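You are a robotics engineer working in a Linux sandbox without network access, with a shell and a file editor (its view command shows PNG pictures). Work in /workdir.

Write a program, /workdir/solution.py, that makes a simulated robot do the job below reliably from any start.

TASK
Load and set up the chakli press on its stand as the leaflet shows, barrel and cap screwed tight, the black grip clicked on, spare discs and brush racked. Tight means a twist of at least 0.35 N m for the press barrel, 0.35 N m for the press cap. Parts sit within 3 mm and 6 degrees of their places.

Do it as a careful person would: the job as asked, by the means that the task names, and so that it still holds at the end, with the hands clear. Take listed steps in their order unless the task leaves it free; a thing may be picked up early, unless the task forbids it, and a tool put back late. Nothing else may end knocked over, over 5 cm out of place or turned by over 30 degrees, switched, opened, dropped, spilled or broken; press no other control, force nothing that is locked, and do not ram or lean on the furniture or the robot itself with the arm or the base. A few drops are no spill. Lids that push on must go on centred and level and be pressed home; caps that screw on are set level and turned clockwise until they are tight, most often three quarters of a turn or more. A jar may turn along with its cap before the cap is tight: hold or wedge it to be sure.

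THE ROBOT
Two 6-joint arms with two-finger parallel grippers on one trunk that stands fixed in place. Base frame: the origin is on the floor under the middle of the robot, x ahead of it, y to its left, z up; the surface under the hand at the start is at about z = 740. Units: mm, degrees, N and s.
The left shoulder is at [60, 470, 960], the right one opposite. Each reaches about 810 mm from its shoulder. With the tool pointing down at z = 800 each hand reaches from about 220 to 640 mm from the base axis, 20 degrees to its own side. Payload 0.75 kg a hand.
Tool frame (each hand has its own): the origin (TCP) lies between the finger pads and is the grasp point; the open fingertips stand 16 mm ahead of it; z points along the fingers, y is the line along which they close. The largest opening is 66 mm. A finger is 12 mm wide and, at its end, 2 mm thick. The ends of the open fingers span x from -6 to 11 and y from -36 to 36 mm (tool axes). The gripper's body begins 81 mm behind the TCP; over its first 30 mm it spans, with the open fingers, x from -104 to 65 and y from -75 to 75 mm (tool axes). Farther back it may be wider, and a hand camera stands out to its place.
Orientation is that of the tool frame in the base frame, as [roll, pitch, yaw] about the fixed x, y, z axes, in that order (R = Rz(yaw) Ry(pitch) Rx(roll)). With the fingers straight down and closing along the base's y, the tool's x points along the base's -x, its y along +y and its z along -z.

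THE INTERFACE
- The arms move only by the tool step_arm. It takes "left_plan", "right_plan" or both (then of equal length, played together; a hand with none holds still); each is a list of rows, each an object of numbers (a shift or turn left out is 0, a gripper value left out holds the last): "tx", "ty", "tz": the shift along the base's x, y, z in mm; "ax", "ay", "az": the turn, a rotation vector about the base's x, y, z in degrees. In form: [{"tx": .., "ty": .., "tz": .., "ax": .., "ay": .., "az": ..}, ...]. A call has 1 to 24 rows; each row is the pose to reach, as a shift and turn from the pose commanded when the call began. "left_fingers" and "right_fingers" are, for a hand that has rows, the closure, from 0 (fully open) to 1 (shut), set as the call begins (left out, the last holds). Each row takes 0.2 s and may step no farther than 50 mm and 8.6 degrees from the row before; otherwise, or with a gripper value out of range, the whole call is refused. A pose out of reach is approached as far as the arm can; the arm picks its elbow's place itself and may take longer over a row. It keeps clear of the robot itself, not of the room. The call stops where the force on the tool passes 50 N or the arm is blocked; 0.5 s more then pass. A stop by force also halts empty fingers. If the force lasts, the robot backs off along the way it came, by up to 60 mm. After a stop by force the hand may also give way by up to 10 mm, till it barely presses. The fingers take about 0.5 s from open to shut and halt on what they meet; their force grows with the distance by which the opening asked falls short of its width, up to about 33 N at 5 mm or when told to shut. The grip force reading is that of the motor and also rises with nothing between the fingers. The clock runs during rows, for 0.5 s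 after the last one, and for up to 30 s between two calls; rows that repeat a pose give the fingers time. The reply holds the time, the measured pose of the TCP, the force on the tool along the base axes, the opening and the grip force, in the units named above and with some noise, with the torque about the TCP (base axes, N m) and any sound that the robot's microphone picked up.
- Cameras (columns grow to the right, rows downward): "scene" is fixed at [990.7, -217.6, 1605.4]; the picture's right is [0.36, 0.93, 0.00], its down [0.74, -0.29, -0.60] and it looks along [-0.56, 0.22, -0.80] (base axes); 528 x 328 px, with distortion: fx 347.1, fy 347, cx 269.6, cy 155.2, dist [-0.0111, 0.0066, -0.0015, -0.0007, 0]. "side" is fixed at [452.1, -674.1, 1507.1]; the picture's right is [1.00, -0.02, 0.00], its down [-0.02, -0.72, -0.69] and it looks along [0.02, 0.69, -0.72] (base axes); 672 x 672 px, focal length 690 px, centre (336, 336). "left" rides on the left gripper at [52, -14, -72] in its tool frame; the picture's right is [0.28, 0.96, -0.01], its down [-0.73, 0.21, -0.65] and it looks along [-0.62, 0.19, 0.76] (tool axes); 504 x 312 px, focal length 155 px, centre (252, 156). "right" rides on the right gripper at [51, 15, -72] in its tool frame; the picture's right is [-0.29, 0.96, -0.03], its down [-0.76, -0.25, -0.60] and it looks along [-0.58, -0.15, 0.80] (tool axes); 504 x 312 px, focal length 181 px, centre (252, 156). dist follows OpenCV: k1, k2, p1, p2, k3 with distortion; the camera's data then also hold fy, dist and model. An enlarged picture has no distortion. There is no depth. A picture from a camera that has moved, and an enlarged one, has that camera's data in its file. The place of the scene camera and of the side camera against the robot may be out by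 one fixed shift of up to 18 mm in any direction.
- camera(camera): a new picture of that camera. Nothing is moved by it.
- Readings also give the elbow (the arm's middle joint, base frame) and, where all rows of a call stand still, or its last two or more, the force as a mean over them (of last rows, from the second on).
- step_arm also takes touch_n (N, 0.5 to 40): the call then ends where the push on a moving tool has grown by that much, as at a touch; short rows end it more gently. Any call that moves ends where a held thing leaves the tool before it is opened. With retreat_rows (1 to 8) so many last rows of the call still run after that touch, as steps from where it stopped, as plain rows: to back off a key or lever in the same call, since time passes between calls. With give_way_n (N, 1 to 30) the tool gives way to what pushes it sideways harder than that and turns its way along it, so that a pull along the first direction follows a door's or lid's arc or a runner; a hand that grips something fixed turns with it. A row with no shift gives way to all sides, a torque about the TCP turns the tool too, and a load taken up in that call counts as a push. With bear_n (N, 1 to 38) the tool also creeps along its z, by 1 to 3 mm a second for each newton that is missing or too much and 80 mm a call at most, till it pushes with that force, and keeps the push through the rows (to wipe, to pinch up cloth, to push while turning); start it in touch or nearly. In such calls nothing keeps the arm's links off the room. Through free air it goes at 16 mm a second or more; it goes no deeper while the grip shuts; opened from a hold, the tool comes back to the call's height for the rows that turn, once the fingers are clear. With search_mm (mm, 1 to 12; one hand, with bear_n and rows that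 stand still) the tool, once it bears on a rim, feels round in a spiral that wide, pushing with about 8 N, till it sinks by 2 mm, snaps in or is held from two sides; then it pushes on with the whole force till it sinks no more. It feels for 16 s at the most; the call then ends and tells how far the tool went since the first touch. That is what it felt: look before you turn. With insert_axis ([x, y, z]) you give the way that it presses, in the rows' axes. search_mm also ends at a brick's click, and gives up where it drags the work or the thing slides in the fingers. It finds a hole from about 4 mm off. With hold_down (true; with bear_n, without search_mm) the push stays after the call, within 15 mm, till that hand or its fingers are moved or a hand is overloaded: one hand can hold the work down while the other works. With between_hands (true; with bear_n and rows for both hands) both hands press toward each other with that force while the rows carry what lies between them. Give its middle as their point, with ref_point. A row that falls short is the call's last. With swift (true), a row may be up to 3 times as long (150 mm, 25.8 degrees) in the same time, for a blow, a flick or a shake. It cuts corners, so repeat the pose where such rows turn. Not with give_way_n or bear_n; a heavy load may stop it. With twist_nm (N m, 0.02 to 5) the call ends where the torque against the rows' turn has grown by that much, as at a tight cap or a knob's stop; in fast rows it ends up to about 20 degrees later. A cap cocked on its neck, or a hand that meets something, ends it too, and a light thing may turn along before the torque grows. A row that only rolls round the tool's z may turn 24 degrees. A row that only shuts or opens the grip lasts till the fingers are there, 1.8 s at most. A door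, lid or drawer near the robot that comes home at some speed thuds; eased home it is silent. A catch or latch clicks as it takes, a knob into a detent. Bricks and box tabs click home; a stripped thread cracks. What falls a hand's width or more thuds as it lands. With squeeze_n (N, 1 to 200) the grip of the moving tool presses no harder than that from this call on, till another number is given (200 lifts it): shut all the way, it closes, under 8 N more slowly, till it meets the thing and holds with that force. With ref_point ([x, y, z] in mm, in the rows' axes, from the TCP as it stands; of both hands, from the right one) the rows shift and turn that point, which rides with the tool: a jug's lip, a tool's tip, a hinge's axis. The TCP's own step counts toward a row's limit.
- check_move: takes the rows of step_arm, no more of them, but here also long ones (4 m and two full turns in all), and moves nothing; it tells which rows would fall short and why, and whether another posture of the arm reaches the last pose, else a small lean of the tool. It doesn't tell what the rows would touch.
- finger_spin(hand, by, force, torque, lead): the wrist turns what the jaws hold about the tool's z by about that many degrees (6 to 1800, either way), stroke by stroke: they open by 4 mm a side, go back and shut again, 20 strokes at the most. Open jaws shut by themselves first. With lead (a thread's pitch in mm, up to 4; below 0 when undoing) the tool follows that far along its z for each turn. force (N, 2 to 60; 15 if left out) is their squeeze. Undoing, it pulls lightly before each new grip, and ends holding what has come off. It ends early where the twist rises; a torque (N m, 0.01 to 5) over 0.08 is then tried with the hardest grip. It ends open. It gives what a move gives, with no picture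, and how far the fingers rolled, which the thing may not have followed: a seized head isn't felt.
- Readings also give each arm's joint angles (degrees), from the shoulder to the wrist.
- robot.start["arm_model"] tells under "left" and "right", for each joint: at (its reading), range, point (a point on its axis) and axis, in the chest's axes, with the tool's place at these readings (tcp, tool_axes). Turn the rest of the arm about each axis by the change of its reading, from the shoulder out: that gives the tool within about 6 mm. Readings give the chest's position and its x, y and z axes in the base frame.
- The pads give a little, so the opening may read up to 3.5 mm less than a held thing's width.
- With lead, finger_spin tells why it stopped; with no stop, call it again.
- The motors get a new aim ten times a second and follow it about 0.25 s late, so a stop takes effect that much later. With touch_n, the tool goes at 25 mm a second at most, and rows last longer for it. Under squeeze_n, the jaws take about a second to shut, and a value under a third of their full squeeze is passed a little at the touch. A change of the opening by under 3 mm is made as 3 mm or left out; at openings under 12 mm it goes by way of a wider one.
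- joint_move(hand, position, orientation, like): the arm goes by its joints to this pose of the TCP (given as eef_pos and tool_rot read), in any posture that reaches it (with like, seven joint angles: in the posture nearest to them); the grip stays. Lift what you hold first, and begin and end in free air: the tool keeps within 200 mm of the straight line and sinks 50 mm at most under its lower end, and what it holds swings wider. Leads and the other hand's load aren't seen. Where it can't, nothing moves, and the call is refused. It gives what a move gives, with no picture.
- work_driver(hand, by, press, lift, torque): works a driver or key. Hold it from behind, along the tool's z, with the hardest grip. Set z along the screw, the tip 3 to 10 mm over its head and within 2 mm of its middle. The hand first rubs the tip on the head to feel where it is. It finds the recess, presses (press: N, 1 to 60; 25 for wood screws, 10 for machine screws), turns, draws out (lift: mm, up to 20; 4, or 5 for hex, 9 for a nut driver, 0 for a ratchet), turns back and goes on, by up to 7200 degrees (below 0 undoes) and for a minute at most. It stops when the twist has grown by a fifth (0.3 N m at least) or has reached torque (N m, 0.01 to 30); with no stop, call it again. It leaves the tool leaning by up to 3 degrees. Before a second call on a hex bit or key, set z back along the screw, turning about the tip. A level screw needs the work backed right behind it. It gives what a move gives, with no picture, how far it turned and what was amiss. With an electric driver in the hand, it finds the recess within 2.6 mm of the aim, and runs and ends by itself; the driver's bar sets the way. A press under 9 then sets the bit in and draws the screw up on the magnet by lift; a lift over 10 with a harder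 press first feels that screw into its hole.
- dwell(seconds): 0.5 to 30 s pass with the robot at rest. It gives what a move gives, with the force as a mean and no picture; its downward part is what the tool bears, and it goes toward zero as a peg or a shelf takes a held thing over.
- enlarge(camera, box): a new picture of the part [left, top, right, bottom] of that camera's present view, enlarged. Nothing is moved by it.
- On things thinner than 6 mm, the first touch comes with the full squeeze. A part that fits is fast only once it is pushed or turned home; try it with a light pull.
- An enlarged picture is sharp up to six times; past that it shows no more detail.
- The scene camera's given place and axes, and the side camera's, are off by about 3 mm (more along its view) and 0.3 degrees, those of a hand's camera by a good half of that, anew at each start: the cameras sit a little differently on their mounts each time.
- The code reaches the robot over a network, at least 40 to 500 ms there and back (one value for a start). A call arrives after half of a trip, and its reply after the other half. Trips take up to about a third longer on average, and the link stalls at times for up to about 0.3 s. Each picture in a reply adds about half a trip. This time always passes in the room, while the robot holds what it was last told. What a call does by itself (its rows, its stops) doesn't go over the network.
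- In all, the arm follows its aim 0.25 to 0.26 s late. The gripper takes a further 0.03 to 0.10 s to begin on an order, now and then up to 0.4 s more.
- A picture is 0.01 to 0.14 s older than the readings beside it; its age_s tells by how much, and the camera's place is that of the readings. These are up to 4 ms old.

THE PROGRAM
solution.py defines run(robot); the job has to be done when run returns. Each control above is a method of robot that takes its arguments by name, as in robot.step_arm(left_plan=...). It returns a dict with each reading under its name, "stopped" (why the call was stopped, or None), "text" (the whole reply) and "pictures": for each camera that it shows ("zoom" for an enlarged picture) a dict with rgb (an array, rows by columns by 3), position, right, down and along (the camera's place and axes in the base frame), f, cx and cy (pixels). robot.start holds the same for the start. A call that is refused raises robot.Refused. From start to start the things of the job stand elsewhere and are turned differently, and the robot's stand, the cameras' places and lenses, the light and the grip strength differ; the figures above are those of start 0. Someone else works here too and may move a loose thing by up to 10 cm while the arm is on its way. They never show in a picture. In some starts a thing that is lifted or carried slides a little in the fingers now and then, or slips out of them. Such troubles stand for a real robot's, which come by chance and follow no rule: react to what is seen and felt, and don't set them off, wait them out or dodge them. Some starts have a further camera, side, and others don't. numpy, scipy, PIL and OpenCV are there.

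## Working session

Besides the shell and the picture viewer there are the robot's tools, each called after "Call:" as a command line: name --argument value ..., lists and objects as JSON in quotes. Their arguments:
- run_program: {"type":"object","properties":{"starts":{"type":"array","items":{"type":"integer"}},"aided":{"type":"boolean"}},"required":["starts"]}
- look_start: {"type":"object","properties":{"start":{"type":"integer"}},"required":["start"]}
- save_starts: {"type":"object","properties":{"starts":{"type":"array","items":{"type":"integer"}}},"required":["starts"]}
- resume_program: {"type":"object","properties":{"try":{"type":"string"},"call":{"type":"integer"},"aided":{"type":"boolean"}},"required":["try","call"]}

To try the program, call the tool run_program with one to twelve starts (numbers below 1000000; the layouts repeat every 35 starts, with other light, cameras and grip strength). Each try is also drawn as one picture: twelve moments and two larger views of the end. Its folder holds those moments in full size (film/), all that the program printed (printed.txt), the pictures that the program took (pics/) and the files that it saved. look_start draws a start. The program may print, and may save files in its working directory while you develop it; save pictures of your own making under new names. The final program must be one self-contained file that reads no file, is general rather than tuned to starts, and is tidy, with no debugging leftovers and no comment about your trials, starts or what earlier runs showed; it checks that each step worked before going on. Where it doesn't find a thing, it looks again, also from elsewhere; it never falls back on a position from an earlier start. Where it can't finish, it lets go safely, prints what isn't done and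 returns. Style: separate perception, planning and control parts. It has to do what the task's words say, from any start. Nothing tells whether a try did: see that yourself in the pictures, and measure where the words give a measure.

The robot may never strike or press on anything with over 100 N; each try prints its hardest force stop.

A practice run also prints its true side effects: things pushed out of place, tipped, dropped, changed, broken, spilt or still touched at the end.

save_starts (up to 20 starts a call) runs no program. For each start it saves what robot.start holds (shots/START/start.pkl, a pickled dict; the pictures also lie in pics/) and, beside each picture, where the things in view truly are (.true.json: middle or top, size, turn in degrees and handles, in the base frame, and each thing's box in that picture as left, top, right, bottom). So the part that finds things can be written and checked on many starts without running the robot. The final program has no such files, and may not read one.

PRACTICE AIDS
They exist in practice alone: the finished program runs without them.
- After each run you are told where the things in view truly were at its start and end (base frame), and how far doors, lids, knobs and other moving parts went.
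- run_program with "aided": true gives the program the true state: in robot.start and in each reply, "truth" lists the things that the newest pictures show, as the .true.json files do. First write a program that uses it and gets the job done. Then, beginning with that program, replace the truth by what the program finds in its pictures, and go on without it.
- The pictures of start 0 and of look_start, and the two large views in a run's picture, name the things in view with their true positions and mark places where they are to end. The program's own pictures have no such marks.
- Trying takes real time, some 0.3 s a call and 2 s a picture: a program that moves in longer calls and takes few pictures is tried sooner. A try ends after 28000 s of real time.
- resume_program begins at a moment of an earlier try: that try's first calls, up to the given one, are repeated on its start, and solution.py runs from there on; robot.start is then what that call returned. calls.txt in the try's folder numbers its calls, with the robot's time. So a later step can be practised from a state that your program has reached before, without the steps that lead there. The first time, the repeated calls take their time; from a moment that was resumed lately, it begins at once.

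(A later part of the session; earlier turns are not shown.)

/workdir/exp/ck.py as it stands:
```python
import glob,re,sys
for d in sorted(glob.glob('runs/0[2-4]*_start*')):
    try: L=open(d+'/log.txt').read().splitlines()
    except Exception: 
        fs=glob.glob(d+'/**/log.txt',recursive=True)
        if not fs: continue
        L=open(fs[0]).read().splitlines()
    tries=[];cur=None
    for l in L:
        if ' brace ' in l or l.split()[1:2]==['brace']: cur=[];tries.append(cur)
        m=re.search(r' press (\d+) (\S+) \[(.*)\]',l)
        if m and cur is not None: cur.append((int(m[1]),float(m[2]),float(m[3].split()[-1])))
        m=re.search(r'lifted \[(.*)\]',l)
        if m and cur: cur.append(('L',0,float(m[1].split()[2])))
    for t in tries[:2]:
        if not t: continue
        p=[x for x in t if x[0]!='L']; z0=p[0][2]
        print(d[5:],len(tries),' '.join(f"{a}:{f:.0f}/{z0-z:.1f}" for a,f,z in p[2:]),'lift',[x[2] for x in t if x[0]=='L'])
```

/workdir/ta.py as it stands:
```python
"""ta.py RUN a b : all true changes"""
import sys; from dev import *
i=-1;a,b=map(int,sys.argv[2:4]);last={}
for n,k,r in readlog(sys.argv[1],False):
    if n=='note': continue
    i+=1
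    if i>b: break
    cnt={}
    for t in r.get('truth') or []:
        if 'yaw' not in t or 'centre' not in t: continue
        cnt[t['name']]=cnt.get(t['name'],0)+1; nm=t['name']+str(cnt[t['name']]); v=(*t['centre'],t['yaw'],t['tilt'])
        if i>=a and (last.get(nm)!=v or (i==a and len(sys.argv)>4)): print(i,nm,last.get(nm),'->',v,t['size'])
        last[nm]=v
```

View /workdir/v/a.jpg

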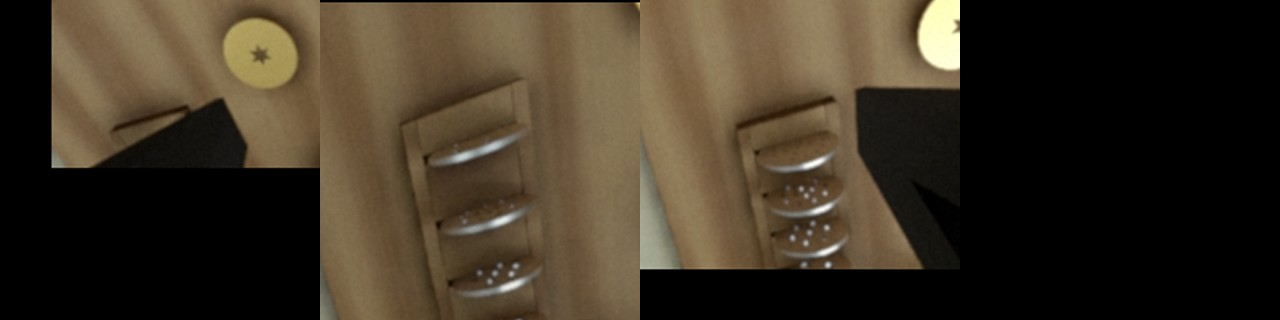

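Call:
run_program --starts '[105,118,128,173,144,165,172,141,146,147,149,151]' --aided true

```text
start 105: the program ran to its end; ended at 1524 s after 874 calls; force stops 0; side effects: none; picture: runs/043_start105/film.png
truly, at the start (base frame, mm): press stand middle [443.0, -49.0, 763.0], turned 11.0 degrees; steel press disc middle [485.0, -364.0, 775.0], turned 92.0 degrees; steel press disc middle [515.0, -362.0, 775.0], turned 92.0 degrees; steel press disc middle [545.0, -361.0, 775.0], turned 92.0 degrees; steel press disc middle [576.0, -360.0, 775.0], turned 92.0 degrees; steel press disc middle [606.0, -359.0, 775.0], turned 92.0 degrees; steel press disc middle [636.0, -357.0, 775.0], turned 92.0 degrees; six sided press ring middle [536.0, 157.0, 760.0], turned 96.0 degrees; brass star disc middle [442.0, -271.0, 762.0], turned 55.0 degrees; dough roll middle [409.0, 297.0, 781.0], turned 97.0 degrees; press plunger middle [484.0, 222.0, 796.0], turned 31.0 degrees; steel wing grip middle [357.0, 193.0, 762.0], turned -91.0 degrees; blue disc brush middle [615.0, -284.0, 795.0], turned 88.0 degrees; press barrel middle [627.0, 385.0, 767.0], turned 26.0 degrees; press cap middle [480.0, 110.0, 765.0], turned 47.0 degrees; black palm grip middle [547.0, -250.0, 766.0], turned 60.0 degrees
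truly, at the end (base frame, mm): press stand middle [417.0, -40.0, 763.0], turned 8.0 degrees; steel press disc middle [340.0, -5.0, 775.0], turned 98.0 degrees; steel press disc middle [368.0, -1.0, 775.0], turned 98.0 degrees; steel press disc middle [396.0, 3.0, 775.0], turned 98.0 degrees; steel press disc middle [424.0, 10.0, 775.0], turned 98.0 degrees; steel press disc middle [452.0, 13.0, 775.0], turned 98.0 degrees; steel press disc middle [480.0, 17.0, 775.0], turned 98.0 degrees; six sided press ring middle [421.0, -70.0, 768.0], turned 126.0 degrees; brass star disc middle [422.0, -70.0, 766.0], turned 81.0 degrees; dough roll middle [420.0, -67.0, 797.0], turned -138.0 degrees; press plunger middle [421.0, -70.0, 870.0], turned 56.0 degrees; steel wing grip middle [421.0, -69.0, 841.0], turned -172.0 degrees; blue disc brush middle [504.0, -80.0, 809.0], turned 155.0 degrees; press barrel middle [421.0, -70.0, 812.0], turned 140.0 degrees; press cap middle [421.0, -70.0, 858.0], turned 125.0 degrees; black palm grip middle [421.0, -70.0, 914.0], turned 97.0 degrees

start 118: the program ran to its end; ended at 2281 s after 1071 calls; force stops 0; side effects: none; picture: runs/043_start118/film.png
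truly, at the start (base frame, mm): press stand middle [421.0, -86.0, 755.0], turned -7.0 degrees; steel press disc middle [320.0, -444.0, 766.0], turned 86.0 degrees; steel press disc middle [368.0, -440.0, 766.0], turned 92.0 degrees; steel press disc middle [397.0, -439.0, 766.0], turned 92.0 degrees; steel press disc middle [426.0, -439.0, 766.0], turned 92.0 degrees; steel press disc middle [455.0, -438.0, 766.0], turned 92.0 degrees; steel press disc middle [484.0, -437.0, 766.0], turned 92.0 degrees; six sided press ring middle [516.0, 109.0, 754.0], turned -130.0 degrees; brass star disc middle [297.0, -347.0, 754.0], turned 119.0 degrees; dough roll middle [326.0, 71.0, 773.0], turned -159.0 degrees; press plunger middle [349.0, 310.0, 788.0], turned -141.0 degrees; steel wing grip middle [317.0, 200.0, 756.0], turned 92.0 degrees; blue disc brush middle [446.0, -344.0, 785.0], turned -29.0 degrees; press barrel middle [511.0, 191.0, 771.0], turned -26.0 degrees; press cap middle [418.0, 111.0, 759.0], turned 21.0 degrees; black palm grip middle [374.0, -340.0, 757.0], turned -88.0 degrees
truly, at the end (base frame, mm): press stand middle [378.0, -53.0, 755.0], turned -10.0 degrees; steel press disc middle [319.0, 3.0, 766.0], turned 80.0 degrees; steel press disc middle [346.0, -1.0, 766.0], turned 80.0 degrees; steel press disc middle [372.0, -6.0, 766.0], turned 80.0 degrees; steel press disc middle [399.0, -11.0, 766.0], turned 80.0 degrees; steel press disc middle [425.0, -16.0, 766.0], turned 80.0 degrees; steel press disc middle [452.0, -22.0, 766.0], turned 80.0 degrees; six sided press ring middle [373.0, -82.0, 760.0], turned -130.0 degrees; brass star disc middle [372.0, -82.0, 758.0], turned -170.0 degrees; dough roll middle [370.0, -83.0, 787.0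], turned 177.0 degrees; press plunger middle [374.0, -82.0, 858.0], turned -3.0 degrees; steel wing grip middle [372.0, -82.0, 829.0], turned -5.0 degrees; blue disc brush middle [446.0, -344.0, 785.0], turned -29.0 degrees; press barrel middle [373.0, -82.0, 802.0], turned 129.0 degrees; press cap middle [373.0, -82.0, 846.0], turned -18.0 degrees; black palm grip middle [374.0, -82.0, 901.0], turned -110.0 degrees
Stopped, because the black grip did not click on. Not done: black grip, brush.

start 128: the program ran to its end; ended at 648 s after 374 calls; force stops 0; side effects: none; picture: runs/043_start128/film.png
truly, at the start (base frame, mm): press stand middle [525.0, -94.0, 769.0], turned -174.0 degrees; steel press disc middle [432.0, -389.0, 781.0], turned 79.0 degrees; steel press disc middle [462.0, -395.0, 781.0], turned 79.0 degrees; steel press disc middle [492.0, -400.0, 781.0], turned 79.0 degrees; steel press disc middle [522.0, -406.0, 781.0], turned 79.0 degrees; steel press disc middle [552.0, -412.0, 781.0], turned 79.0 degrees; steel press disc middle [582.0, -417.0, 781.0], turned 79.0 degrees; six sided press ring middle [566.0, 129.0, 767.0], turned 71.0 degrees; brass star disc middle [405.0, -290.0, 769.0], turned -103.0 degrees; dough roll middle [466.0, 309.0, 787.0], turned -79.0 degrees; press plunger middle [549.0, 328.0, 803.0], turned 44.0 degrees; steel wing grip middle [361.0, 231.0, 768.0], turned 67.0 degrees; blue disc brush middle [576.0, -337.0, 802.0], turned 104.0 degrees; press barrel middle [636.0, 282.0, 781.0], turned 33.0 degrees; press cap middle [510.0, 37.0, 760.0], turned 94.0 degrees; black palm grip middle [495.0, -316.0, 772.0], turned -18.0 degrees
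truly, at the end (base frame, mm): press stand middle [419.0, -88.0, 769.0], turned -162.0 degrees; steel press disc middle [501.0, -109.0, 781.0], turned 108.0 degrees; steel press disc middle [474.0, -120.0, 781.0], turned 108.0 degrees; steel press disc middle [446.0, -128.0, 781.0], turned 108.0 degrees; steel press disc middle [419.0, -137.0, 781.0], turned 108.0 degrees; steel press disc middle [393.0, -147.0, 781.0], turned 108.0 degrees; steel press disc middle [365.0, -155.0, 781.0], turned 108.0 degrees; six sided press ring middle [410.0, -59.0, 775.0], turned 18.0 degrees; brass star disc middle [409.0, -59.0, 773.0], turned -72.0 degrees; dough roll middle [466.0, 309.0, 787.0], turned -79.0 degrees; press plunger middle [549.0, 328.0, 803.0], turned 44.0 degrees; steel wing grip middle [361.0, 231.0, 768.0], turned 67.0 degrees; blue disc brush middle [575.0, -337.0, 802.0], turned 103.0 degrees; press barrel middle [659.0, 109.0, 773.0], turned 141.0 degrees; press cap middle [507.0, 43.0, 760.0], turned 91.0 degrees; black palm grip middle [493.0, -316.0, 772.0], turned -18.0 degrees
Stopped, because the barrel cannot be reached. Not done: barrel, dough, plunger, wing grip, cap, black grip, brush.

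start 173: the program ran to its end; ended at 1452 s after 823 calls; force stops 0; side effects: none; picture: runs/043_start173/film.png
truly, at the start (base frame, mm): press stand middle [377.0, 43.0, 761.0], turned -4.0 degrees; steel press disc middle [384.0, -268.0, 773.0], turned 95.0 degrees; steel press disc middle [414.0, -265.0, 773.0], turned 95.0 degrees; steel press disc middle [444.0, -262.0, 773.0], turned 95.0 degrees; steel press disc middle [474.0, -260.0, 773.0], turned 95.0 degrees; steel press disc middle [504.0, -257.0, 773.0], turned 95.0 degrees; steel press disc middle [534.0, -254.0, 773.0], turned 95.0 degrees; six sided press ring middle [544.0, 175.0, 760.0], turned 4.0 degrees; brass star disc middle [333.0, -175.0, 760.0], turned -81.0 degrees; dough roll middle [278.0, 199.0, 767.0], turned -64.0 degrees; press plunger middle [540.0, 261.0, 795.0], turned 124.0 degrees; steel wing grip middle [362.0, 322.0, 762.0], turned 72.0 degrees; blue disc brush middle [494.0, -176.0, 793.0], turned -129.0 degrees; press barrel middle [587.0, 403.0, 773.0], turned 78.0 degrees; press cap middle [451.0, 236.0, 765.0], turned 81.0 degrees; black palm grip middle [415.0, -193.0, 764.0], turned -125.0 degrees
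truly, at the end (base frame, mm): press stand middle [360.0, -4.0, 761.0], turned -11.0 degrees; steel press disc middle [299.0, 54.0, 773.0], turned 79.0 degrees; steel press disc middle [327.0, 49.0, 773.0], turned 79.0 degrees; steel press disc middle [355.0, 46.0, 773.0], turned 79.0 degrees; steel press disc middle [383.0, 38.0, 773.0], turned 79.0 degrees; steel press disc middle [410.0, 35.0, 773.0], turned 79.0 degrees; steel press disc middle [438.0, 30.0, 773.0], turned 79.0 degrees; six sided press ring middle [354.0, -33.0, 766.0], turned -133.0 degrees; brass star disc middle [354.0, -33.0, 764.0], turned -85.0 degrees; dough roll middle [354.0, -33.0, 795.0], turned 13.0 degrees; press plunger middle [355.0, -34.0, 868.0], turned 62.0 degrees; steel wing grip middle [354.0, -33.0, 839.0], turned 169.0 degrees; blue disc brush middle [430.0, -70.0, 807.0], turned -39.0 degrees; press barrel middle [354.0, -33.0, 810.0], turned 29.0 degrees; press cap middle [354.0, -33.0, 856.0], turned 6.0 degrees; black palm grip middle [355.0, -34.0, 912.0], turned -124.0 degrees

start 144: the program ran to its end; ended at 1682 s after 833 calls; force stops 0; side effects: none; picture: runs/043_start144/film.png
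truly, at the start (base frame, mm): press stand middle [505.0, -22.0, 772.0], turned 87.0 degrees; steel press disc middle [422.0, -311.0, 783.0], turned 87.0 degrees; steel press disc middle [451.0, -312.0, 783.0], turned 87.0 degrees; steel press disc middle [480.0, -313.0, 783.0], turned 87.0 degrees; steel press disc middle [508.0, -315.0, 783.0], turned 87.0 degrees; steel press disc middle [537.0, -316.0, 783.0], turned 87.0 degrees; steel press disc middle [566.0, -317.0, 783.0], turned 87.0 degrees; six sided press ring middle [521.0, 173.0, 770.0], turned 18.0 degrees; brass star disc middle [385.0, -220.0, 771.0], turned -110.0 degrees; dough roll middle [586.0, 341.0, 789.0], turned -60.0 degrees; press plunger middle [595.0, 267.0, 803.0], turned 28.0 degrees; steel wing grip middle [341.0, 281.0, 772.0], turned -77.0 degrees; blue disc brush middle [551.0, -249.0, 802.0], turned -115.0 degrees; press barrel middle [523.0, 360.0, 786.0], turned 83.0 degrees; press cap middle [442.0, 208.0, 775.0], turned -128.0 degrees; black palm grip middle [457.0, -215.0, 774.0], turned -139.0 degrees
truly, at the end (base frame, mm): press stand middle [351.0, -44.0, 772.0], turned 89.0 degrees; steel press disc middle [306.0, -110.0, 783.0], turned 179.0 degrees; steel press disc middle [305.0, -83.0, 783.0], turned 179.0 degrees; steel press disc middle [306.0, -57.0, 783.0], turned 179.0 degrees; steel press disc middle [307.0, -29.0, 783.0], turned 179.0 degrees; steel press disc middle [309.0, -3.0, 783.0], turned 179.0 degrees; steel press disc middle [308.0, 24.0, 783.0], turned 179.0 degrees; six sided press ring middle [380.0, -45.0, 777.0], turned 88.0 degrees; brass star disc middle [380.0, -45.0, 775.0], turned -103.0 degrees; dough roll middle [380.0, -47.0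, 804.0], turned -130.0 degrees; press plunger middle [381.0, -45.0, 874.0], turned -14.0 degrees; steel wing grip middle [380.0, -46.0, 846.0], turned 89.0 degrees; blue disc brush middle [403.0, 31.0, 816.0], turned -88.0 degrees; press barrel middle [380.0, -45.0, 818.0], turned 103.0 degrees; press cap middle [380.0, -45.0, 862.0], turned -12.0 degrees; black palm grip middle [381.0, -45.0, 916.0], turned -138.0 degrees

start 165: the program ran to its end; ended at 1486 s after 814 calls; force stops 0; side effects: none; picture: runs/043_start165/film.png
truly, at the start (base frame, mm): press stand middle [559.0, -127.0, 756.0], turned -92.0 degrees; steel press disc middle [436.0, -409.0, 767.0], turned 81.0 degrees; steel press disc middle [466.0, -414.0, 767.0], turned 81.0 degrees; steel press disc middle [496.0, -419.0, 767.0], turned 81.0 degrees; steel press disc middle [526.0, -424.0, 767.0], turned 81.0 degrees; steel press disc middle [557.0, -428.0, 767.0], turned 81.0 degrees; steel press disc middle [587.0, -433.0, 767.0], turned 81.0 degrees; six sided press ring middle [608.0, 156.0, 754.0], turned 104.0 degrees; brass star disc middle [414.0, -305.0, 755.0], turned 67.0 degrees; dough roll middle [499.0, 172.0, 774.0], turned 97.0 degrees; press plunger middle [431.0, 280.0, 789.0], turned -67.0 degrees; steel wing grip middle [412.0, 164.0, 756.0], turned 111.0 degrees; blue disc brush middle [582.0, -361.0, 788.0], turned -90.0 degrees; press barrel middle [598.0, 281.0, 772.0], turned 14.0 degrees; press cap middle [524.0, 113.0, 759.0], turned -68.0 degrees; black palm grip middle [392.0, -148.0, 746.0], turned 146.0 degrees
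truly, at the end (base frame, mm): press stand middle [397.0, -84.0, 756.0], turned -89.0 degrees; steel press disc middle [442.0, -12.0, 767.0], turned -179.0 degrees; steel press disc middle [445.0, -41.0, 767.0], turned -179.0 degrees; steel press disc middle [444.0, -69.0, 767.0], turned -179.0 degrees; steel press disc middle [443.0, -98.0, 767.0], turned -179.0 degrees; steel press disc middle [444.0, -126.0, 767.0], turned -179.0 degrees; steel press disc middle [445.0, -155.0, 767.0], turned 0.0 degrees; six sided press ring middle [367.0, -84.0, 761.0], turned 88.0 degrees; brass star disc middle [366.0, -85.0, 759.0], turned 75.0 degrees; dough roll middle [367.0, -85.0, 790.0], turned 36.0 degrees; press plunger middle [367.0, -85.0, 864.0], turned -38.0 degrees; steel wing grip middle [367.0, -84.0, 834.0], turned -91.0 degrees; blue disc brush middle [345.0, -166.0, 802.0], turned -49.0 degrees; press barrel middle [367.0, -84.0, 805.0], turned -67.0 degrees; press cap middle [367.0, -84.0, 852.0], turned 157.0 degrees; black palm grip middle [367.0, -85.0, 908.0], turned 155.0 degrees

start 172: the program ran to its end; ended at 1491 s after 850 calls; force stops 0; side effects: none; picture: runs/043_start172/film.png
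truly, at the start (base frame, mm): press stand middle [455.0, 1.0, 760.0], turned -97.0 degrees; steel press disc middle [319.0, -315.0, 772.0], turned 79.0 degrees; steel press disc middle [373.0, -326.0, 772.0], turned 87.0 degrees; steel press disc middle [405.0, -327.0, 772.0], turned 87.0 degrees; steel press disc middle [437.0, -329.0, 772.0], turned 87.0 degrees; steel press disc middle [468.0, -330.0, 772.0], turned 87.0 degrees; steel press disc middle [500.0, -332.0, 772.0], turned 87.0 degrees; six sided press ring middle [539.0, 158.0, 757.0], turned -15.0 degrees; brass star disc middle [301.0, -221.0, 759.0], turned -90.0 degrees; dough roll middle [418.0, 318.0, 778.0], turned 36.0 degrees; press plunger middle [432.0, 382.0, 794.0], turned 146.0 degrees; steel wing grip middle [335.0, 271.0, 755.0], turned 56.0 degrees; blue disc brush middle [478.0, -214.0, 794.0], turned 144.0 degrees; press barrel middle [516.0, 341.0, 776.0], turned 7.0 degrees; press cap middle [414.0, 199.0, 762.0], turned 98.0 degrees; black palm grip middle [412.0, -214.0, 763.0], turned -67.0 degrees
truly, at the end (base frame, mm): press stand middle [352.0, -27.0, 760.0], turned -106.0 degrees; steel press disc middle [420.0, 31.0, 772.0], turned 164.0 degrees; steel press disc middle [410.0, 3.0, 772.0], turned 165.0 degrees; steel press disc middle [403.0, -26.0, 772.0], turned 164.0 degrees; steel press disc middle [395.0, -54.0, 772.0], turned 164.0 degrees; steel press disc middle [388.0, -85.0, 772.0], turned 165.0 degrees; steel press disc middle [378.0, -111.0, 772.0], turned 165.0 degrees; six sided press ring middle [322.0, -19.0, 766.0], turned 12.0 degrees; brass star disc middle [322.0, -19.0, 764.0], turned -90.0 degrees; dough roll middle [322.0, -20.0, 796.0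], turned 29.0 degrees; press plunger middle [321.0, -19.0, 873.0], turned 138.0 degrees; steel wing grip middle [322.0, -19.0, 842.0], turned -107.0 degrees; blue disc brush middle [276.0, -95.0, 808.0], turned 159.0 degrees; press barrel middle [322.0, -19.0, 811.0], turned -20.0 degrees; press cap middle [322.0, -19.0, 860.0], turned 11.0 degrees; black palm grip middle [321.0, -19.0, 919.0], turned -72.0 degrees

start 141: the program ran to its end; ended at 1665 s after 877 calls; force stops 0; side effects: none; picture: runs/043_start141/film.png
truly, at the start (base frame, mm): press stand middle [453.0, -44.0, 768.0], turned 162.0 degrees; steel press disc middle [354.0, -343.0, 780.0], turned 87.0 degrees; steel press disc middle [385.0, -344.0, 780.0], turned 87.0 degrees; steel press disc middle [416.0, -346.0, 780.0], turned 87.0 degrees; steel press disc middle [448.0, -348.0, 780.0], turned 87.0 degrees; steel press disc middle [479.0, -350.0, 780.0], turned 87.0 degrees; steel press disc middle [510.0, -352.0, 780.0], turned 87.0 degrees; six sided press ring middle [510.0, 106.0, 762.0], turned 100.0 degrees; brass star disc middle [324.0, -244.0, 768.0], turned 89.0 degrees; dough roll middle [460.0, 347.0, 787.0], turned 76.0 degrees; press plunger middle [492.0, 221.0, 803.0], turned -145.0 degrees; steel wing grip middle [355.0, 243.0, 768.0], turned -77.0 degrees; blue disc brush middle [500.0, -255.0, 801.0], turned -51.0 degrees; press barrel middle [568.0, 298.0, 785.0], turned 152.0 degrees; press cap middle [453.0, 152.0, 772.0], turned 167.0 degrees; black palm grip middle [398.0, -222.0, 771.0], turned -18.0 degrees
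truly, at the end (base frame, mm): press stand middle [384.0, -65.0, 768.0], turned 166.0 degrees; steel press disc middle [443.0, -129.0, 780.0], turned 76.0 degrees; steel press disc middle [414.0, -123.0, 780.0], turned 76.0 degrees; steel press disc middle [387.0, -116.0, 780.0], turned 76.0 degrees; steel press disc middle [359.0, -107.0, 780.0], turned 76.0 degrees; steel press disc middle [331.0, -102.0, 780.0], turned 76.0 degrees; steel press disc middle [302.0, -95.0, 780.0], turned 76.0 degrees; six sided press ring middle [391.0, -35.0, 774.0], turned 45.0 degrees; brass star disc middle [393.0, -36.0, 772.0], turned 92.0 degrees; dough roll middle [391.0, -34.0, 803.0], turned -8.0 degrees; press plunger middle [392.0, -35.0, 879.0], turned 161.0 degrees; steel wing grip middle [391.0, -35.0, 849.0], turned 167.0 degrees; blue disc brush middle [316.0, 7.0, 816.0], turned -114.0 degrees; press barrel middle [391.0, -35.0, 819.0], turned 124.0 degrees; press cap middle [391.0, -35.0, 866.0], turned -129.0 degrees; black palm grip middle [392.0, -35.0, 924.0], turned 38.0 degrees

start 146: the program ran to its end; ended at 1860 s after 916 calls; force stops 0; side effects: none; picture: runs/043_start146/film.png
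truly, at the start (base frame, mm): press stand middle [453.0, -16.0, 770.0], turned 174.0 degrees; steel press disc middle [429.0, -342.0, 781.0], turned 91.0 degrees; steel press disc middle [459.0, -342.0, 781.0], turned 91.0 degrees; steel press disc middle [489.0, -342.0, 781.0], turned 91.0 degrees; steel press disc middle [520.0, -341.0, 781.0], turned 91.0 degrees; steel press disc middle [550.0, -341.0, 781.0], turned 91.0 degrees; steel press disc middle [580.0, -341.0, 781.0], turned 91.0 degrees; six sided press ring middle [521.0, 161.0, 767.0], turned 144.0 degrees; brass star disc middle [385.0, -252.0, 769.0], turned 84.0 degrees; dough roll middle [335.0, 320.0, 787.0], turned -152.0 degrees; press plunger middle [464.0, 294.0, 803.0], turned -46.0 degrees; steel wing grip middle [352.0, 227.0, 769.0], turned -81.0 degrees; blue disc brush middle [564.0, -247.0, 802.0], turned 120.0 degrees; press barrel middle [590.0, 293.0, 782.0], turned -38.0 degrees; press cap middle [437.0, 157.0, 772.0], turned -143.0 degrees; black palm grip middle [459.0, -225.0, 772.0], turned -83.0 degrees
truly, at the end (base frame, mm): press stand middle [455.0, -16.0, 770.0], turned 173.0 degrees; steel press disc middle [520.0, -71.0, 782.0], turned 83.0 degrees; steel press disc middle [493.0, -66.0, 781.0], turned 82.0 degrees; steel press disc middle [464.0, -65.0, 782.0], turned 83.0 degrees; steel press disc middle [436.0, -61.0, 782.0], turned 83.0 degrees; steel press disc middle [409.0, -58.0, 781.0], turned 84.0 degrees; steel press disc middle [379.0, -54.0, 781.0], turned 83.0 degrees; six sided press ring middle [459.0, 14.0, 775.0], turned 51.0 degrees; brass star disc middle [458.0, 14.0, 773.0], turned -63.0 degrees; dough roll middle [459.0, 14.0, 804.0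], turned -119.0 degrees; press plunger middle [458.0, 14.0, 877.0], turned -124.0 degrees; steel wing grip middle [459.0, 14.0, 848.0], turned 173.0 degrees; blue disc brush middle [381.0, 45.0, 816.0], turned 23.0 degrees; press barrel middle [459.0, 14.0, 819.0], turned 86.0 degrees; press cap middle [459.0, 14.0, 865.0], turned -167.0 degrees; black palm grip middle [458.0, 14.0, 921.0], turned -13.0 degrees

start 147: the program ran to its end; ended at 1692 s after 966 calls; force stops 0; side effects: none; picture: runs/043_start147/film.png
truly, at the start (base frame, mm): press stand middle [449.0, -83.0, 769.0], turned -69.0 degrees; steel press disc middle [415.0, -423.0, 779.0], turned 98.0 degrees; steel press disc middle [443.0, -419.0, 779.0], turned 98.0 degrees; steel press disc middle [472.0, -416.0, 779.0], turned 98.0 degrees; steel press disc middle [500.0, -412.0, 779.0], turned 98.0 degrees; steel press disc middle [529.0, -408.0, 779.0], turned 98.0 degrees; steel press disc middle [557.0, -404.0, 779.0], turned 98.0 degrees; six sided press ring middle [536.0, 89.0, 767.0], turned -61.0 degrees; brass star disc middle [368.0, -339.0, 768.0], turned -84.0 degrees; dough roll middle [327.0, 289.0, 787.0], turned 171.0 degrees; press plunger middle [471.0, 289.0, 801.0], turned -85.0 degrees; steel wing grip middle [344.0, 199.0, 770.0], turned 71.0 degrees; blue disc brush middle [531.0, -296.0, 799.0], turned -143.0 degrees; press barrel middle [476.0, 232.0, 784.0], turned -6.0 degrees; press cap middle [422.0, 130.0, 772.0], turned 44.0 degrees; black palm grip middle [443.0, -314.0, 771.0], turned -97.0 degrees
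truly, at the end (base frame, mm): press stand middle [383.0, -49.0, 769.0], turned -75.0 degrees; steel press disc middle [409.0, 27.0, 779.0], turned -165.0 degrees; steel press disc middle [416.0, 1.0, 779.0], turned -165.0 degrees; steel press disc middle [422.0, -25.0, 780.0], turned -165.0 degrees; steel press disc middle [428.0, -51.0, 779.0], turned -165.0 degrees; steel press disc middle [437.0, -77.0, 780.0], turned -165.0 degrees; steel press disc middle [442.0, -103.0, 779.0], turned 15.0 degrees; six sided press ring middle [356.0, -57.0, 773.0], turned -75.0 degrees; brass star disc middle [355.0, -57.0, 772.0], turned -55.0 degrees; dough roll middle [356.0, -55.0, 800.0], turned -64.0 degrees; press plunger middle [356.0, -57.0, 870.0], turned -90.0 degrees; steel wing grip middle [356.0, -57.0, 843.0], turned -76.0 degrees; blue disc brush middle [355.0, -136.0, 812.0], turned -92.0 degrees; press barrel middle [356.0, -57.0, 815.0], turned 57.0 degrees; press cap middle [356.0, -57.0, 859.0], turned 4.0 degrees; black palm grip middle [356.0, -57.0, 912.0], turned -63.0 degrees

start 149: the program ran to its end; ended at 1414 s after 806 calls; force stops 0; side effects: none; picture: runs/043_start149/film.png
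truly, at the start (base frame, mm): press stand middle [503.0, 5.0, 760.0], turned -88.0 degrees; steel press disc middle [436.0, -322.0, 771.0], turned 83.0 degrees; steel press disc middle [492.0, -323.0, 771.0], turned 102.0 degrees; steel press disc middle [522.0, -316.0, 771.0], turned 102.0 degrees; steel press disc middle [552.0, -310.0, 771.0], turned 102.0 degrees; steel press disc middle [582.0, -303.0, 771.0], turned 102.0 degrees; steel press disc middle [612.0, -297.0, 771.0], turned 102.0 degrees; six sided press ring middle [544.0, 168.0, 757.0], turned 167.0 degrees; brass star disc middle [403.0, -247.0, 759.0], turned -74.0 degrees; dough roll middle [433.0, 315.0, 777.0], turned -120.0 degrees; press plunger middle [599.0, 276.0, 793.0], turned 39.0 degrees; steel wing grip middle [339.0, 230.0, 758.0], turned -102.0 degrees; blue disc brush middle [584.0, -225.0, 792.0], turned -136.0 degrees; press barrel middle [600.0, 357.0, 770.0], turned -20.0 degrees; press cap middle [471.0, 178.0, 762.0], turned 63.0 degrees; black palm grip middle [487.0, -214.0, 762.0], turned -66.0 degrees
truly, at the end (base frame, mm): press stand middle [393.0, -43.0, 760.0], turned -95.0 degrees; steel press disc middle [445.0, 24.0, 772.0], turned 175.0 degrees; steel press disc middle [443.0, -5.0, 771.0], turned 175.0 degrees; steel press disc middle [442.0, -33.0, 772.0], turned 175.0 degrees; steel press disc middle [440.0, -61.0, 771.0], turned 175.0 degrees; steel press disc middle [437.0, -89.0, 772.0], turned 175.0 degrees; steel press disc middle [435.0, -118.0, 771.0], turned 175.0 degrees; six sided press ring middle [363.0, -40.0, 765.0], turned -157.0 degrees; brass star disc middle [363.0, -40.0, 763.0], turned -40.0 degrees; dough roll middle [363.0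, -40.0, 794.0], turned -126.0 degrees; press plunger middle [363.0, -41.0, 868.0], turned -8.0 degrees; steel wing grip middle [362.0, -40.0, 838.0], turned 85.0 degrees; blue disc brush middle [334.0, -120.0, 806.0], turned -130.0 degrees; press barrel middle [363.0, -40.0, 809.0], turned 122.0 degrees; press cap middle [363.0, -40.0, 856.0], turned 76.0 degrees; black palm grip middle [363.0, -41.0, 912.0], turned -38.0 degrees

start 151: the program ran to its end; ended at 1627 s after 818 calls; force stops 0; side effects: none; picture: runs/043_start151/film.png
truly, at the start (base frame, mm): press stand middle [460.0, -78.0, 772.0], turned -95.0 degrees; steel press disc middle [350.0, -385.0, 783.0], turned 88.0 degrees; steel press disc middle [379.0, -385.0, 783.0], turned 88.0 degrees; steel press disc middle [408.0, -386.0, 783.0], turned 88.0 degrees; steel press disc middle [437.0, -387.0, 783.0], turned 88.0 degrees; steel press disc middle [466.0, -388.0, 783.0], turned 88.0 degrees; steel press disc middle [496.0, -389.0, 783.0], turned 88.0 degrees; six sided press ring middle [502.0, 93.0, 770.0], turned -89.0 degrees; brass star disc middle [317.0, -290.0, 771.0], turned -80.0 degrees; dough roll middle [283.0, 75.0, 790.0], turned 146.0 degrees; press plunger middle [417.0, 198.0, 804.0], turned 27.0 degrees; steel wing grip middle [338.0, 190.0, 772.0], turned -97.0 degrees; blue disc brush middle [486.0, -320.0, 803.0], turned 172.0 degrees; press barrel middle [560.0, 283.0, 787.0], turned 8.0 degrees; press cap middle [428.0, 115.0, 775.0], turned -133.0 degrees; black palm grip middle [396.0, -284.0, 775.0], turned -105.0 degrees
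truly, at the end (base frame, mm): press stand middle [344.0, -57.0, 772.0], turned -94.0 degrees; steel press disc middle [394.0, 8.0, 783.0], turned 176.0 degrees; steel press disc middle [392.0, -20.0, 783.0], turned 176.0 degrees; steel press disc middle [389.0, -46.0, 783.0], turned 176.0 degrees; steel press disc middle [387.0, -73.0, 783.0], turned 176.0 degrees; steel press disc middle [385.0, -100.0, 783.0], turned 176.0 degrees; steel press disc middle [383.0, -128.0, 783.0], turned 176.0 degrees; six sided press ring middle [315.0, -55.0, 777.0], turned -35.0 degrees; brass star disc middle [315.0, -56.0, 775.0], turned -76.0 degrees; dough roll middle [314.0, -55.0, 805.0], turned 132.0 degrees; press plunger middle [316.0, -56.0, 876.0], turned -29.0 degrees; steel wing grip middle [315.0, -55.0, 847.0], turned -95.0 degrees; blue disc brush middle [288.0, -131.0, 816.0], turned -154.0 degrees; press barrel middle [315.0, -55.0, 819.0], turned 128.0 degrees; press cap middle [315.0, -55.0, 864.0], turned -84.0 degrees; black palm grip middle [316.0, -56.0, 918.0], turned -79.0 degrees
```

```bash
cd /workdir; sed -i "s/runs\/0\[2-4\]\*_start\*/runs\/'+sys.argv[1]+'*_start*/" exp/ck.py; python exp/ck.py 043; ./lg 043_start118 | grep -E "SOUND|MISHAP|SITS|STOP|brace|stroke" | tail -50 | cut -c1-130
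```

```text
043_start105 1 10:12/0.4 13:8/0.8 16:14/1.1 19:19/1.4 22:22/1.6 25:24/1.8 28:22/2.7 lift [3.16]
043_start118 6 10:7/0.4 13:9/1.0 16:10/2.0 19:15/3.2 22:18/3.4 25:21/4.5 28:25/5.4 31:35/5.5 34:35/5.5 37:36/5.5 40:37/5.6 43:42/5.6 lift [4.33]
043_start118 6 10:10/0.4 13:10/0.4 16:13/0.6 19:16/0.8 22:21/1.2 25:24/1.6 28:23/1.9 31:23/4.5 34:28/6.1 37:33/6.6 40:40/6.9 lift [5.25]
043_start141 1 10:5/0.5 13:8/1.8 16:15/2.3 19:18/2.6 22:20/2.5 25:20/3.2 lift [2.32]
043_start144 1 10:7/0.1 13:7/0.1 16:11/0.3 19:15/0.3 22:18/0.5 25:19/0.9 28:24/1.0 31:26/1.4 34:29/2.3 lift [2.59]
043_start146 1 10:10/0.1 13:8/0.6 16:13/2.5 19:19/2.7 22:22/2.8 25:25/2.9 28:23/7.7 lift [3.33]
043_start147 2 10:8/0.7 13:10/0.9 16:15/1.0 19:16/1.1 22:17/1.2 25:20/2.5 28:23/5.4 31:27/8.3 34:35/8.4 37:33/8.4 40:38/8.5 lift [4.66]
043_start147 2 10:11/0.4 13:13/0.4 16:16/0.5 19:14/0.5 22:18/0.6 25:19/1.1 28:23/2.6 lift [4.04]
043_start149 1 10:11/0.7 13:9/0.6 16:11/0.6 19:17/0.8 22:19/1.9 lift [0.94]
043_start151 1 10:12/0.1 13:9/0.1 16:16/0.5 19:18/1.3 lift [0.65]
043_start165 1 10:12/0.0 13:14/0.0 16:18/0.0 19:19/0.0 22:24/0.1 25:23/1.0 lift [3.59]
043_start172 1 10:9/1.9 13:15/2.1 16:17/2.2 19:19/3.0 lift [2.33]
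043_start173 1 10:5/0.0 13:15/0.4 16:13/0.5 19:16/0.5 22:18/0.4 25:20/0.5 28:22/1.5 lift [2.23]
370 SITS ring [0.76 -30. -6.1] [0.7 -0.1 0.7] 0.3
370 SITS ring [0.76 -30. -6.1] [0.7 -0.1 0.7] 0.3
401 SITS star disc [0.39 -30.3 -1.0] [-0.1 0.2 -0.3] 0.3
401 SITS star disc [0.39 -30.3 -1.0] [-0.1 0.2 -0.3] 0.3
435 SITS barrel [0.31 -29.6 4.6] [-0.2 0.2 2.8] 0.42
435 SITS barrel [0.31 -29.6 4.6] [-0.2 0.2 2.8] 0.42
447 stroke barrel right 290 289.42 28
464 stroke barrel right 290 289.2 28
480 STOPPED step_arm stopped in row 5 (right hand): the torque grew by the amount asked; the commanded pose is now the measured on
491 stroke barrel right 290 140.78 23.79
506 STOPPED step_arm stopped in row 3 (right hand): the torque grew by the amount asked; the commanded pose is now the measured on
534 stroke barrel right 290 23.18 -0.51
545 SITS barrel [-0.17 -29.8 1.2] [-0.8 0.4 -0.4] 0.18
574 SITS dough [-2.95 -32.7 1.3] [-3.6 -1.4 -0.] 0.35
574 SITS dough [-2.95 -32.7 1.3] [-3.6 -1.4 -0.] 0.35
584 STOPPED step_arm stopped in row 3 (right hand): the torque grew by the amount asked; the commanded pose is now the measured on
593 stroke barrel right 290 6.11 -0.51
633 SITS plunger [0.33 -29.6 59.1] [0.4 -0.2 0.0] 0.25
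670 SITS wing grip [0.08 -30.8 71.6] [-0.4 -0.8 0.4] 2.35
670 SITS wing grip [0.08 -30.8 71.6] [-0.4 -0.8 0.4] 2.35
670 SITS plunger [0.33 -29.6 59.1] [0.0 0.1 0.0] 0.25
675 SITS plunger [0.04 -29.7 59.5] [-0.1 0.1 0.4] 0.25
720 SITS cap [0.85 -29.8 81.6] [0.0 -0.2 3.9] 0.49
720 SITS cap [0.85 -29.8 81.6] [0.0 -0.2 3.9] 0.49
732 stroke cap right 290 289.41 5
750 stroke cap right 290 289.41 5
767 STOPPED step_arm stopped in row 3 (right hand): the torque grew by the amount asked; the commanded pose is now the measured on
780 stroke cap right 290 121.0 -0.68
793 SITS cap [0.67 -30.4 76.9] [-0.1 -0.8 -0.5] 0.8
793 SITS wing grip [0.21 -30.8 70.9] [-0.6 -0.9 -0.3] 0.1
825 SITS black grip [0.11 -31.1 133.9] [-1.2 -1.8 -1.2] 0.16
825 SITS black grip [0.11 -31.1 133.9] [-1.2 -1.8 -1.2] 0.16
825 brace 8.48 left [45. 50. 78. 99. 55. 53.] [-0.2 -0.9 -0.2] [-51. 30. 72. 0. 78. -147.]
866 SITS black grip [1.04 -29.8 134.4] [-0.1 -0.7 -0.7] 0.3
866 MISHAP the black grip did not click on
866 brace 8.49 left [45. 50. 78. 99. 55. 53.] [-0.2 -0.9 -0.2] [-51. 30. 72. 0. 78. -147.]
906 SITS black grip [0.71 -30.2 134.2] [-0.5 -1.1 -1.] 0.22
906 MISHAP the black grip did not click on
906 brace 8.49 left [45. 51. 78. 99. 55. 54.] [-0.2 -0.9 -0.2] [-51. 30. 72. 0. 78. -147.]
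946 SITS black grip [0.7 -31.56 134.0] [-0.7 -2.4 -1.1] 0.35
946 MISHAP the black grip did not click on
946 brace 8.49 left [45. 51. 78. 99. 55. 54.] [-0.2 -0.9 -0.2] [-50. 30. 72. 0. 78. -146.]
986 SITS black grip [0.81 -31.1 134.2] [-0.5 -1.9 -1.] 0.2
986 MISHAP the black grip did not click on
986 brace 8.49 left [45. 51. 78. 99. 55. 54.] [-0.2 -0.9 -0.2] [-50. 30. 72. 0. 78. -146.]
1030 SITS black grip [1.62 -29.9 134.5] [0.6 -0.8 -0.7] 1.01
1030 MISHAP the black grip did not click on
1030 brace 8.49 left [45. 51. 78. 99. 55. 54.] [-0.2 -0.9 -0.2] [-50. 30. 71. 0. 79. -146.]
1070 SITS black grip [2.05 -30.1 134.3] [1.0 -1.2 -0.9] 1.0
1070 MISHAP the black grip did not click on
```

```bash
cd /workdir && ./lg 043_start128 | tail -42 | cut -c1-150; python ta.py 043_start128 270 380 | grep -E "barrel|cap" | cut -c1-130
```

```text
300 held ring 0.84 640 58.7 [0.1 0.0 -0.] [0.0 -0.1 -0.0]
300 lookout [0. 0. 0.]
301 see stand 0.73 [184] [-0.8 1.1 0.9 -0.0]
302 settle [-1.19 -0.0 -2.4 0.2 0.1 -0.2]
303 rim 0 3 [0.78 -0.0 0.3] [-0.1 0.0 -0.0]
305 held ring 0.84 640 58.7 [0.0 -0. -0.0] [0.0 -0.0 0.0]
306 settle [-1.25 1.6 -3.6 0.2 0.2 -0.0]
308 settle [-0.65 -0.3 0.0 -0.0 -0.1 0.0]
309 rim 0 3 [0.09 -0.4 -3.4] [0.1 -0.0 -0.2]
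310 down 2 [0.53 0.1 0.5 -0.0 -0.1 0.0]
316 see stand 0.71 [287] [0.0 -0.2 0.2 0.1]
319 see ring 0.8 1235 [-0.11 0.3 0.4] [-0.1 -0. 0.1]
319 SITS ring [-0.58 -30.2 -6.0] [0.4 0.4 1.] 0.3
319 SITS ring [-0.58 -30.2 -6.0] [0.4 0.4 1.] 0.3
319 STEP star disc 0.67 right [0. 0. 1.2] [0. 0. -1.] False [-27. 26. 110. 0. 44. -1.]
324 see star disc 0.9 288 [-0.69 -1.0 -1.7] [0.0 -0.3 -0.1]
326 see star disc 0.86 286 [0.5 -0.2 -0.7] [-0.0 -0.3 0.0]
326 see star disc 0.89 574 [-0.3 0.1 0.5] [0.0 0. -0.0]
327 settle [-0.05 -0.3 -0.6 -0.1 0.2 -0.0]
329 closed star disc gap 44.6 of 45.94 [0.2 -0.1 0.3 0.0 0.2 0.0]
332 held star disc 0.87 240 44.6 [-0.1 -0.2 0.1] [0.1 -0.3 -0.0]
332 lookout [0. 0. 0.]
333 see stand 0.76 [113] [0.3 -1.6 -1.2 -0.1]
334 see ring 0.82 282 [-0.1 -0.4 -0.1] [0. 0. 0.0]
335 settle [0.01 0.1 -0.1 -0.0 -0.0 -0.1]
341 see stand 0.87 [112] [-0. 0.6 0.0 0.0]
344 see star disc 0.86 344 [0.0 -0.0 -0.4] [-0.0 0.1 -0.3]
344 SITS star disc [-0.29 -29.9 -0.6] [0.0 0.0 -0.1] 0.15
344 SITS star disc [-0.29 -29.9 -0.6] [0.0 0.0 -0.1] 0.15
344 STEP barrel 5.65 left [0. 0. 34.] [-0.8 0. -0.5] False [19. 57. 53. -4. 53. 47.]
348 see barrel 0.62 812 [-0.4 -0.0 1.1] [0.1 -0.3 -0.0]
350 see barrel 0.65 772 [-0.4 -0.2 0.2] [0. -0.0 -0.0]
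350 see barrel 0.64 1587 [0.1 0.1 -0.0] [-0.0 0.0 0.0]
351 settle [-0.78 0.7 0.1 0.1 0.1 -0.0]
353 closed barrel gap 47.5 of 48.49 [0.4 0.7 0.0 -0.1 0.1 -0.0]
355 STOPPED step_arm stopped in row 8 (left hand): the held thing left the tool; the commanded pose is now the measured one
355 MISHAP the left arm was stopped: stopped in row 8 (left hand): the held thing left the tool; the commanded pose is now the measured one
360 resync False [0.15 1.5 -4.4 0.4 0.4 0.]
369 found barrel [666.16 103.4 771.1] [-0.6 -0.7 0.0] 0.7 13.56
373 see barrel 0.6 895 [-0.15 0.3 -0.] [0. 0. 0.0]
373 SITS barrel [-204.67 -65.2 7.0] [218.6 129.9 -42.4] 93.62
374 END mem 244
353 press barrel1 (636.0, 282.0, 781.0, 33.0, 76) -> (636.0, 283.0, 781.0, 33.0, 75) [57.0, 57.0, 90.0]
354 press barrel1 (636.0, 283.0, 781.0, 33.0, 75) -> (634.0, 284.0, 816.0, 31.0, 75) [57.0, 57.0, 90.0]
355 press barrel1 (634.0, 284.0, 816.0, 31.0, 75) -> (659.0, 109.0, 773.0, 141.0, 86) [57.0, 57.0, 90.0]
```

```bash
cd /workdir && sed -i 's/tries\[:2\]/tries/' exp/ck.py && python exp/ck.py 043 | grep 118 | cut -c14-; for d in runs/03[0-8]_* runs/040_* runs/043_*; do grep "SITS dough" $d/log.txt | head -1 | sed 's/.*\] \[\(.*\)\] .*/\1/' | awk '{printf "%.1f ", sqrt($1*$1+$2*$2)}'; done; echo; grep -n "def fingers_shape" -A22 src/b_models.py; grep -n "def dough_shape" -A8 src/b_models.py; grep -n "def hand_points" -A14 src/g_planning.py
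```

```text
6 10:7/0.4 13:9/1.0 16:10/2.0 19:15/3.2 22:18/3.4 25:21/4.5 28:25/5.4 31:35/5.5 34:35/5.5 37:36/5.5 40:37/5.6 43:42/5.6 lift [4.33]
6 10:10/0.4 13:10/0.4 16:13/0.6 19:16/0.8 22:21/1.2 25:24/1.6 28:23/1.9 31:23/4.5 34:28/6.1 37:33/6.6 40:40/6.9 lift [5.25]
6 10:7/-0.1 13:10/0.3 16:12/0.6 19:16/1.0 22:21/1.2 25:20/1.6 28:21/3.3 31:24/5.1 34:29/6.3 37:32/6.6 40:38/6.7 lift [4.85]
6 10:8/0.1 13:10/0.4 16:13/0.6 19:18/0.7 22:22/0.9 25:20/1.5 28:22/3.5 31:26/5.1 34:34/5.3 37:33/5.5 40:43/5.8 lift [4.29]
6 10:7/0.1 13:7/0.4 16:13/0.6 19:17/1.4 22:21/2.5 25:22/2.8 28:22/3.5 31:30/3.9 34:38/4.0 lift [4.46]
6 10:5/0.3 13:9/0.5 16:14/1.1 19:19/1.7 22:21/2.0 25:20/2.7 28:21/4.0 31:34/4.3 34:36/4.3 37:35/4.5 40:40/4.5 lift [3.33]
0.8 1.0 0.9 1.1 0.8 0.2 0.3 0.8 2.2 0.6 0.3 2.5 2.1 1.0 0.1 3.2 0.8 2.3 1.2 1.8 0.1 0.4 0.3 1.4 0.3 1.3 0.6 0.4 0.6 165.7 0.5 0.7 334.4 0.6 0.8 337.6 2.3 119.1 0.5 377.7 2.9 190.5 0.3 100.9 1.2 0.4 295.1 1.5 0.3 1.7 0.4 1.1 0.9 2.3 1.7 1.9 1.8 3.1 3.9 1.7 1.2 0.2 0.6 1.0 0.7 0.4 0.4 1.2 
90:def fingers_shape(gap):
91-    """Both fingers in the tool's frame: the edges that stand out against the room, and what they hide."""
92-    shape = Shape(1.5)
93-    for side in (1, -1):
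94-        def at(*points):
95-            return (np.array(points, float) + [0, gap / 2, 0]) * [1, side, 1]
96-        front, outer, back, heel, knee, inside = at((9.05, -0.27, TIP), (9.05, 0.95, TIP), (-0.55, -0.27, TIP),
97-                                                    (-23.7, 5.9, -50), (19.4, 23, -35), (2, 10, -30))
98-        for a, b in ((outer, (outer + 2 * knee) / 3), (front, back), (back, heel)):
99-            shape.line(a, b, unit(inside - a))
100-        bulge = [(17.4 + 11.3 * c, y, -49.3 + 11.3 * s) for c, s, _ in polygon(1, 0, 12) for y in (5, 25)]
101-        carriage = [(x, y, z) for x in (-24, 23) for y in (5, 28) for z in (-53, -95)]
102-        wedge = [front, outer, back, heel, knee, *at((19.4, 4, -35), (-23.7, 24, -50))]
103-        shape.solids += [(Hull(wedge), None), (Hull(at(*bulge, (-10, 5, -58))), None), (Hull(at(*carriage)), None)]
104-    return shape
105-
106-
107-@dataclass
108-class Hold:
109-    """A way to take a part: a spot between the pads, the line along which they close, and the way that they point."""
110-    spot: np.ndarray
111-    across: np.ndarray
112-    toward: np.ndarray
53:def dough_shape():
54-    return Shape().lathe([(15, 0), (18, 3), (18, 55.2), (15, 58.2)])
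55-
56-
57-def plunger_shape():
58-    shape = Shape().lathe([(19.4, 0), (19.85, 10.8)]).lathe([(4.95, 10.8), (4.95, 74.2)])
59-    return shape.lathe([(3.45, 74.2), (3.45, 85.1), (2, 88.1)])
60-
61-
17:def hand_points(gap, side):
18-    """Points all over a hand with its fingers and camera, in the tool's frame."""
19-    fingers = [(x, sign * (gap / 2 + y), TIP - back) for sign in (1, -1)
20-               for back in (0, 5, 10, 16, 23, 31, 40, 50, 60, 70, 85)
21-               for x in np.linspace(max(-0.6 - 0.36 * back, -26), 30 if back > 50 else 9 + 0.21 * back, 2 + back // 20)
22-               for y in (0.09 * back, min(1 + 0.44 * back, 29))]
23-    return np.vstack([fingers, box_points(-39, 39, -79, 79, -108, -77), box_points(-108, -46, -26, 26, -150, -85),
24-                      box_points(34, 69, -11 * side - 20, -11 * side + 20, -95, -56),
25-                      box_points(-50, 50, -50, 50, -245, -108, 25)])
26-
27-
28-class Relief:
29-    """The height of all that stands on the table, on a grid, spread sideways by each of some margins."""
30-
31-    CELL, CORNER, SIZE = 2.0, np.array([60.0, -800.0]), (440, 800)grep: runs/032_start50/log.txt: No such file or directory
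grep: runs/033_start50/log.txt: No such file or directory
grep: runs/034_start50/log.txt: No such file or directory
```

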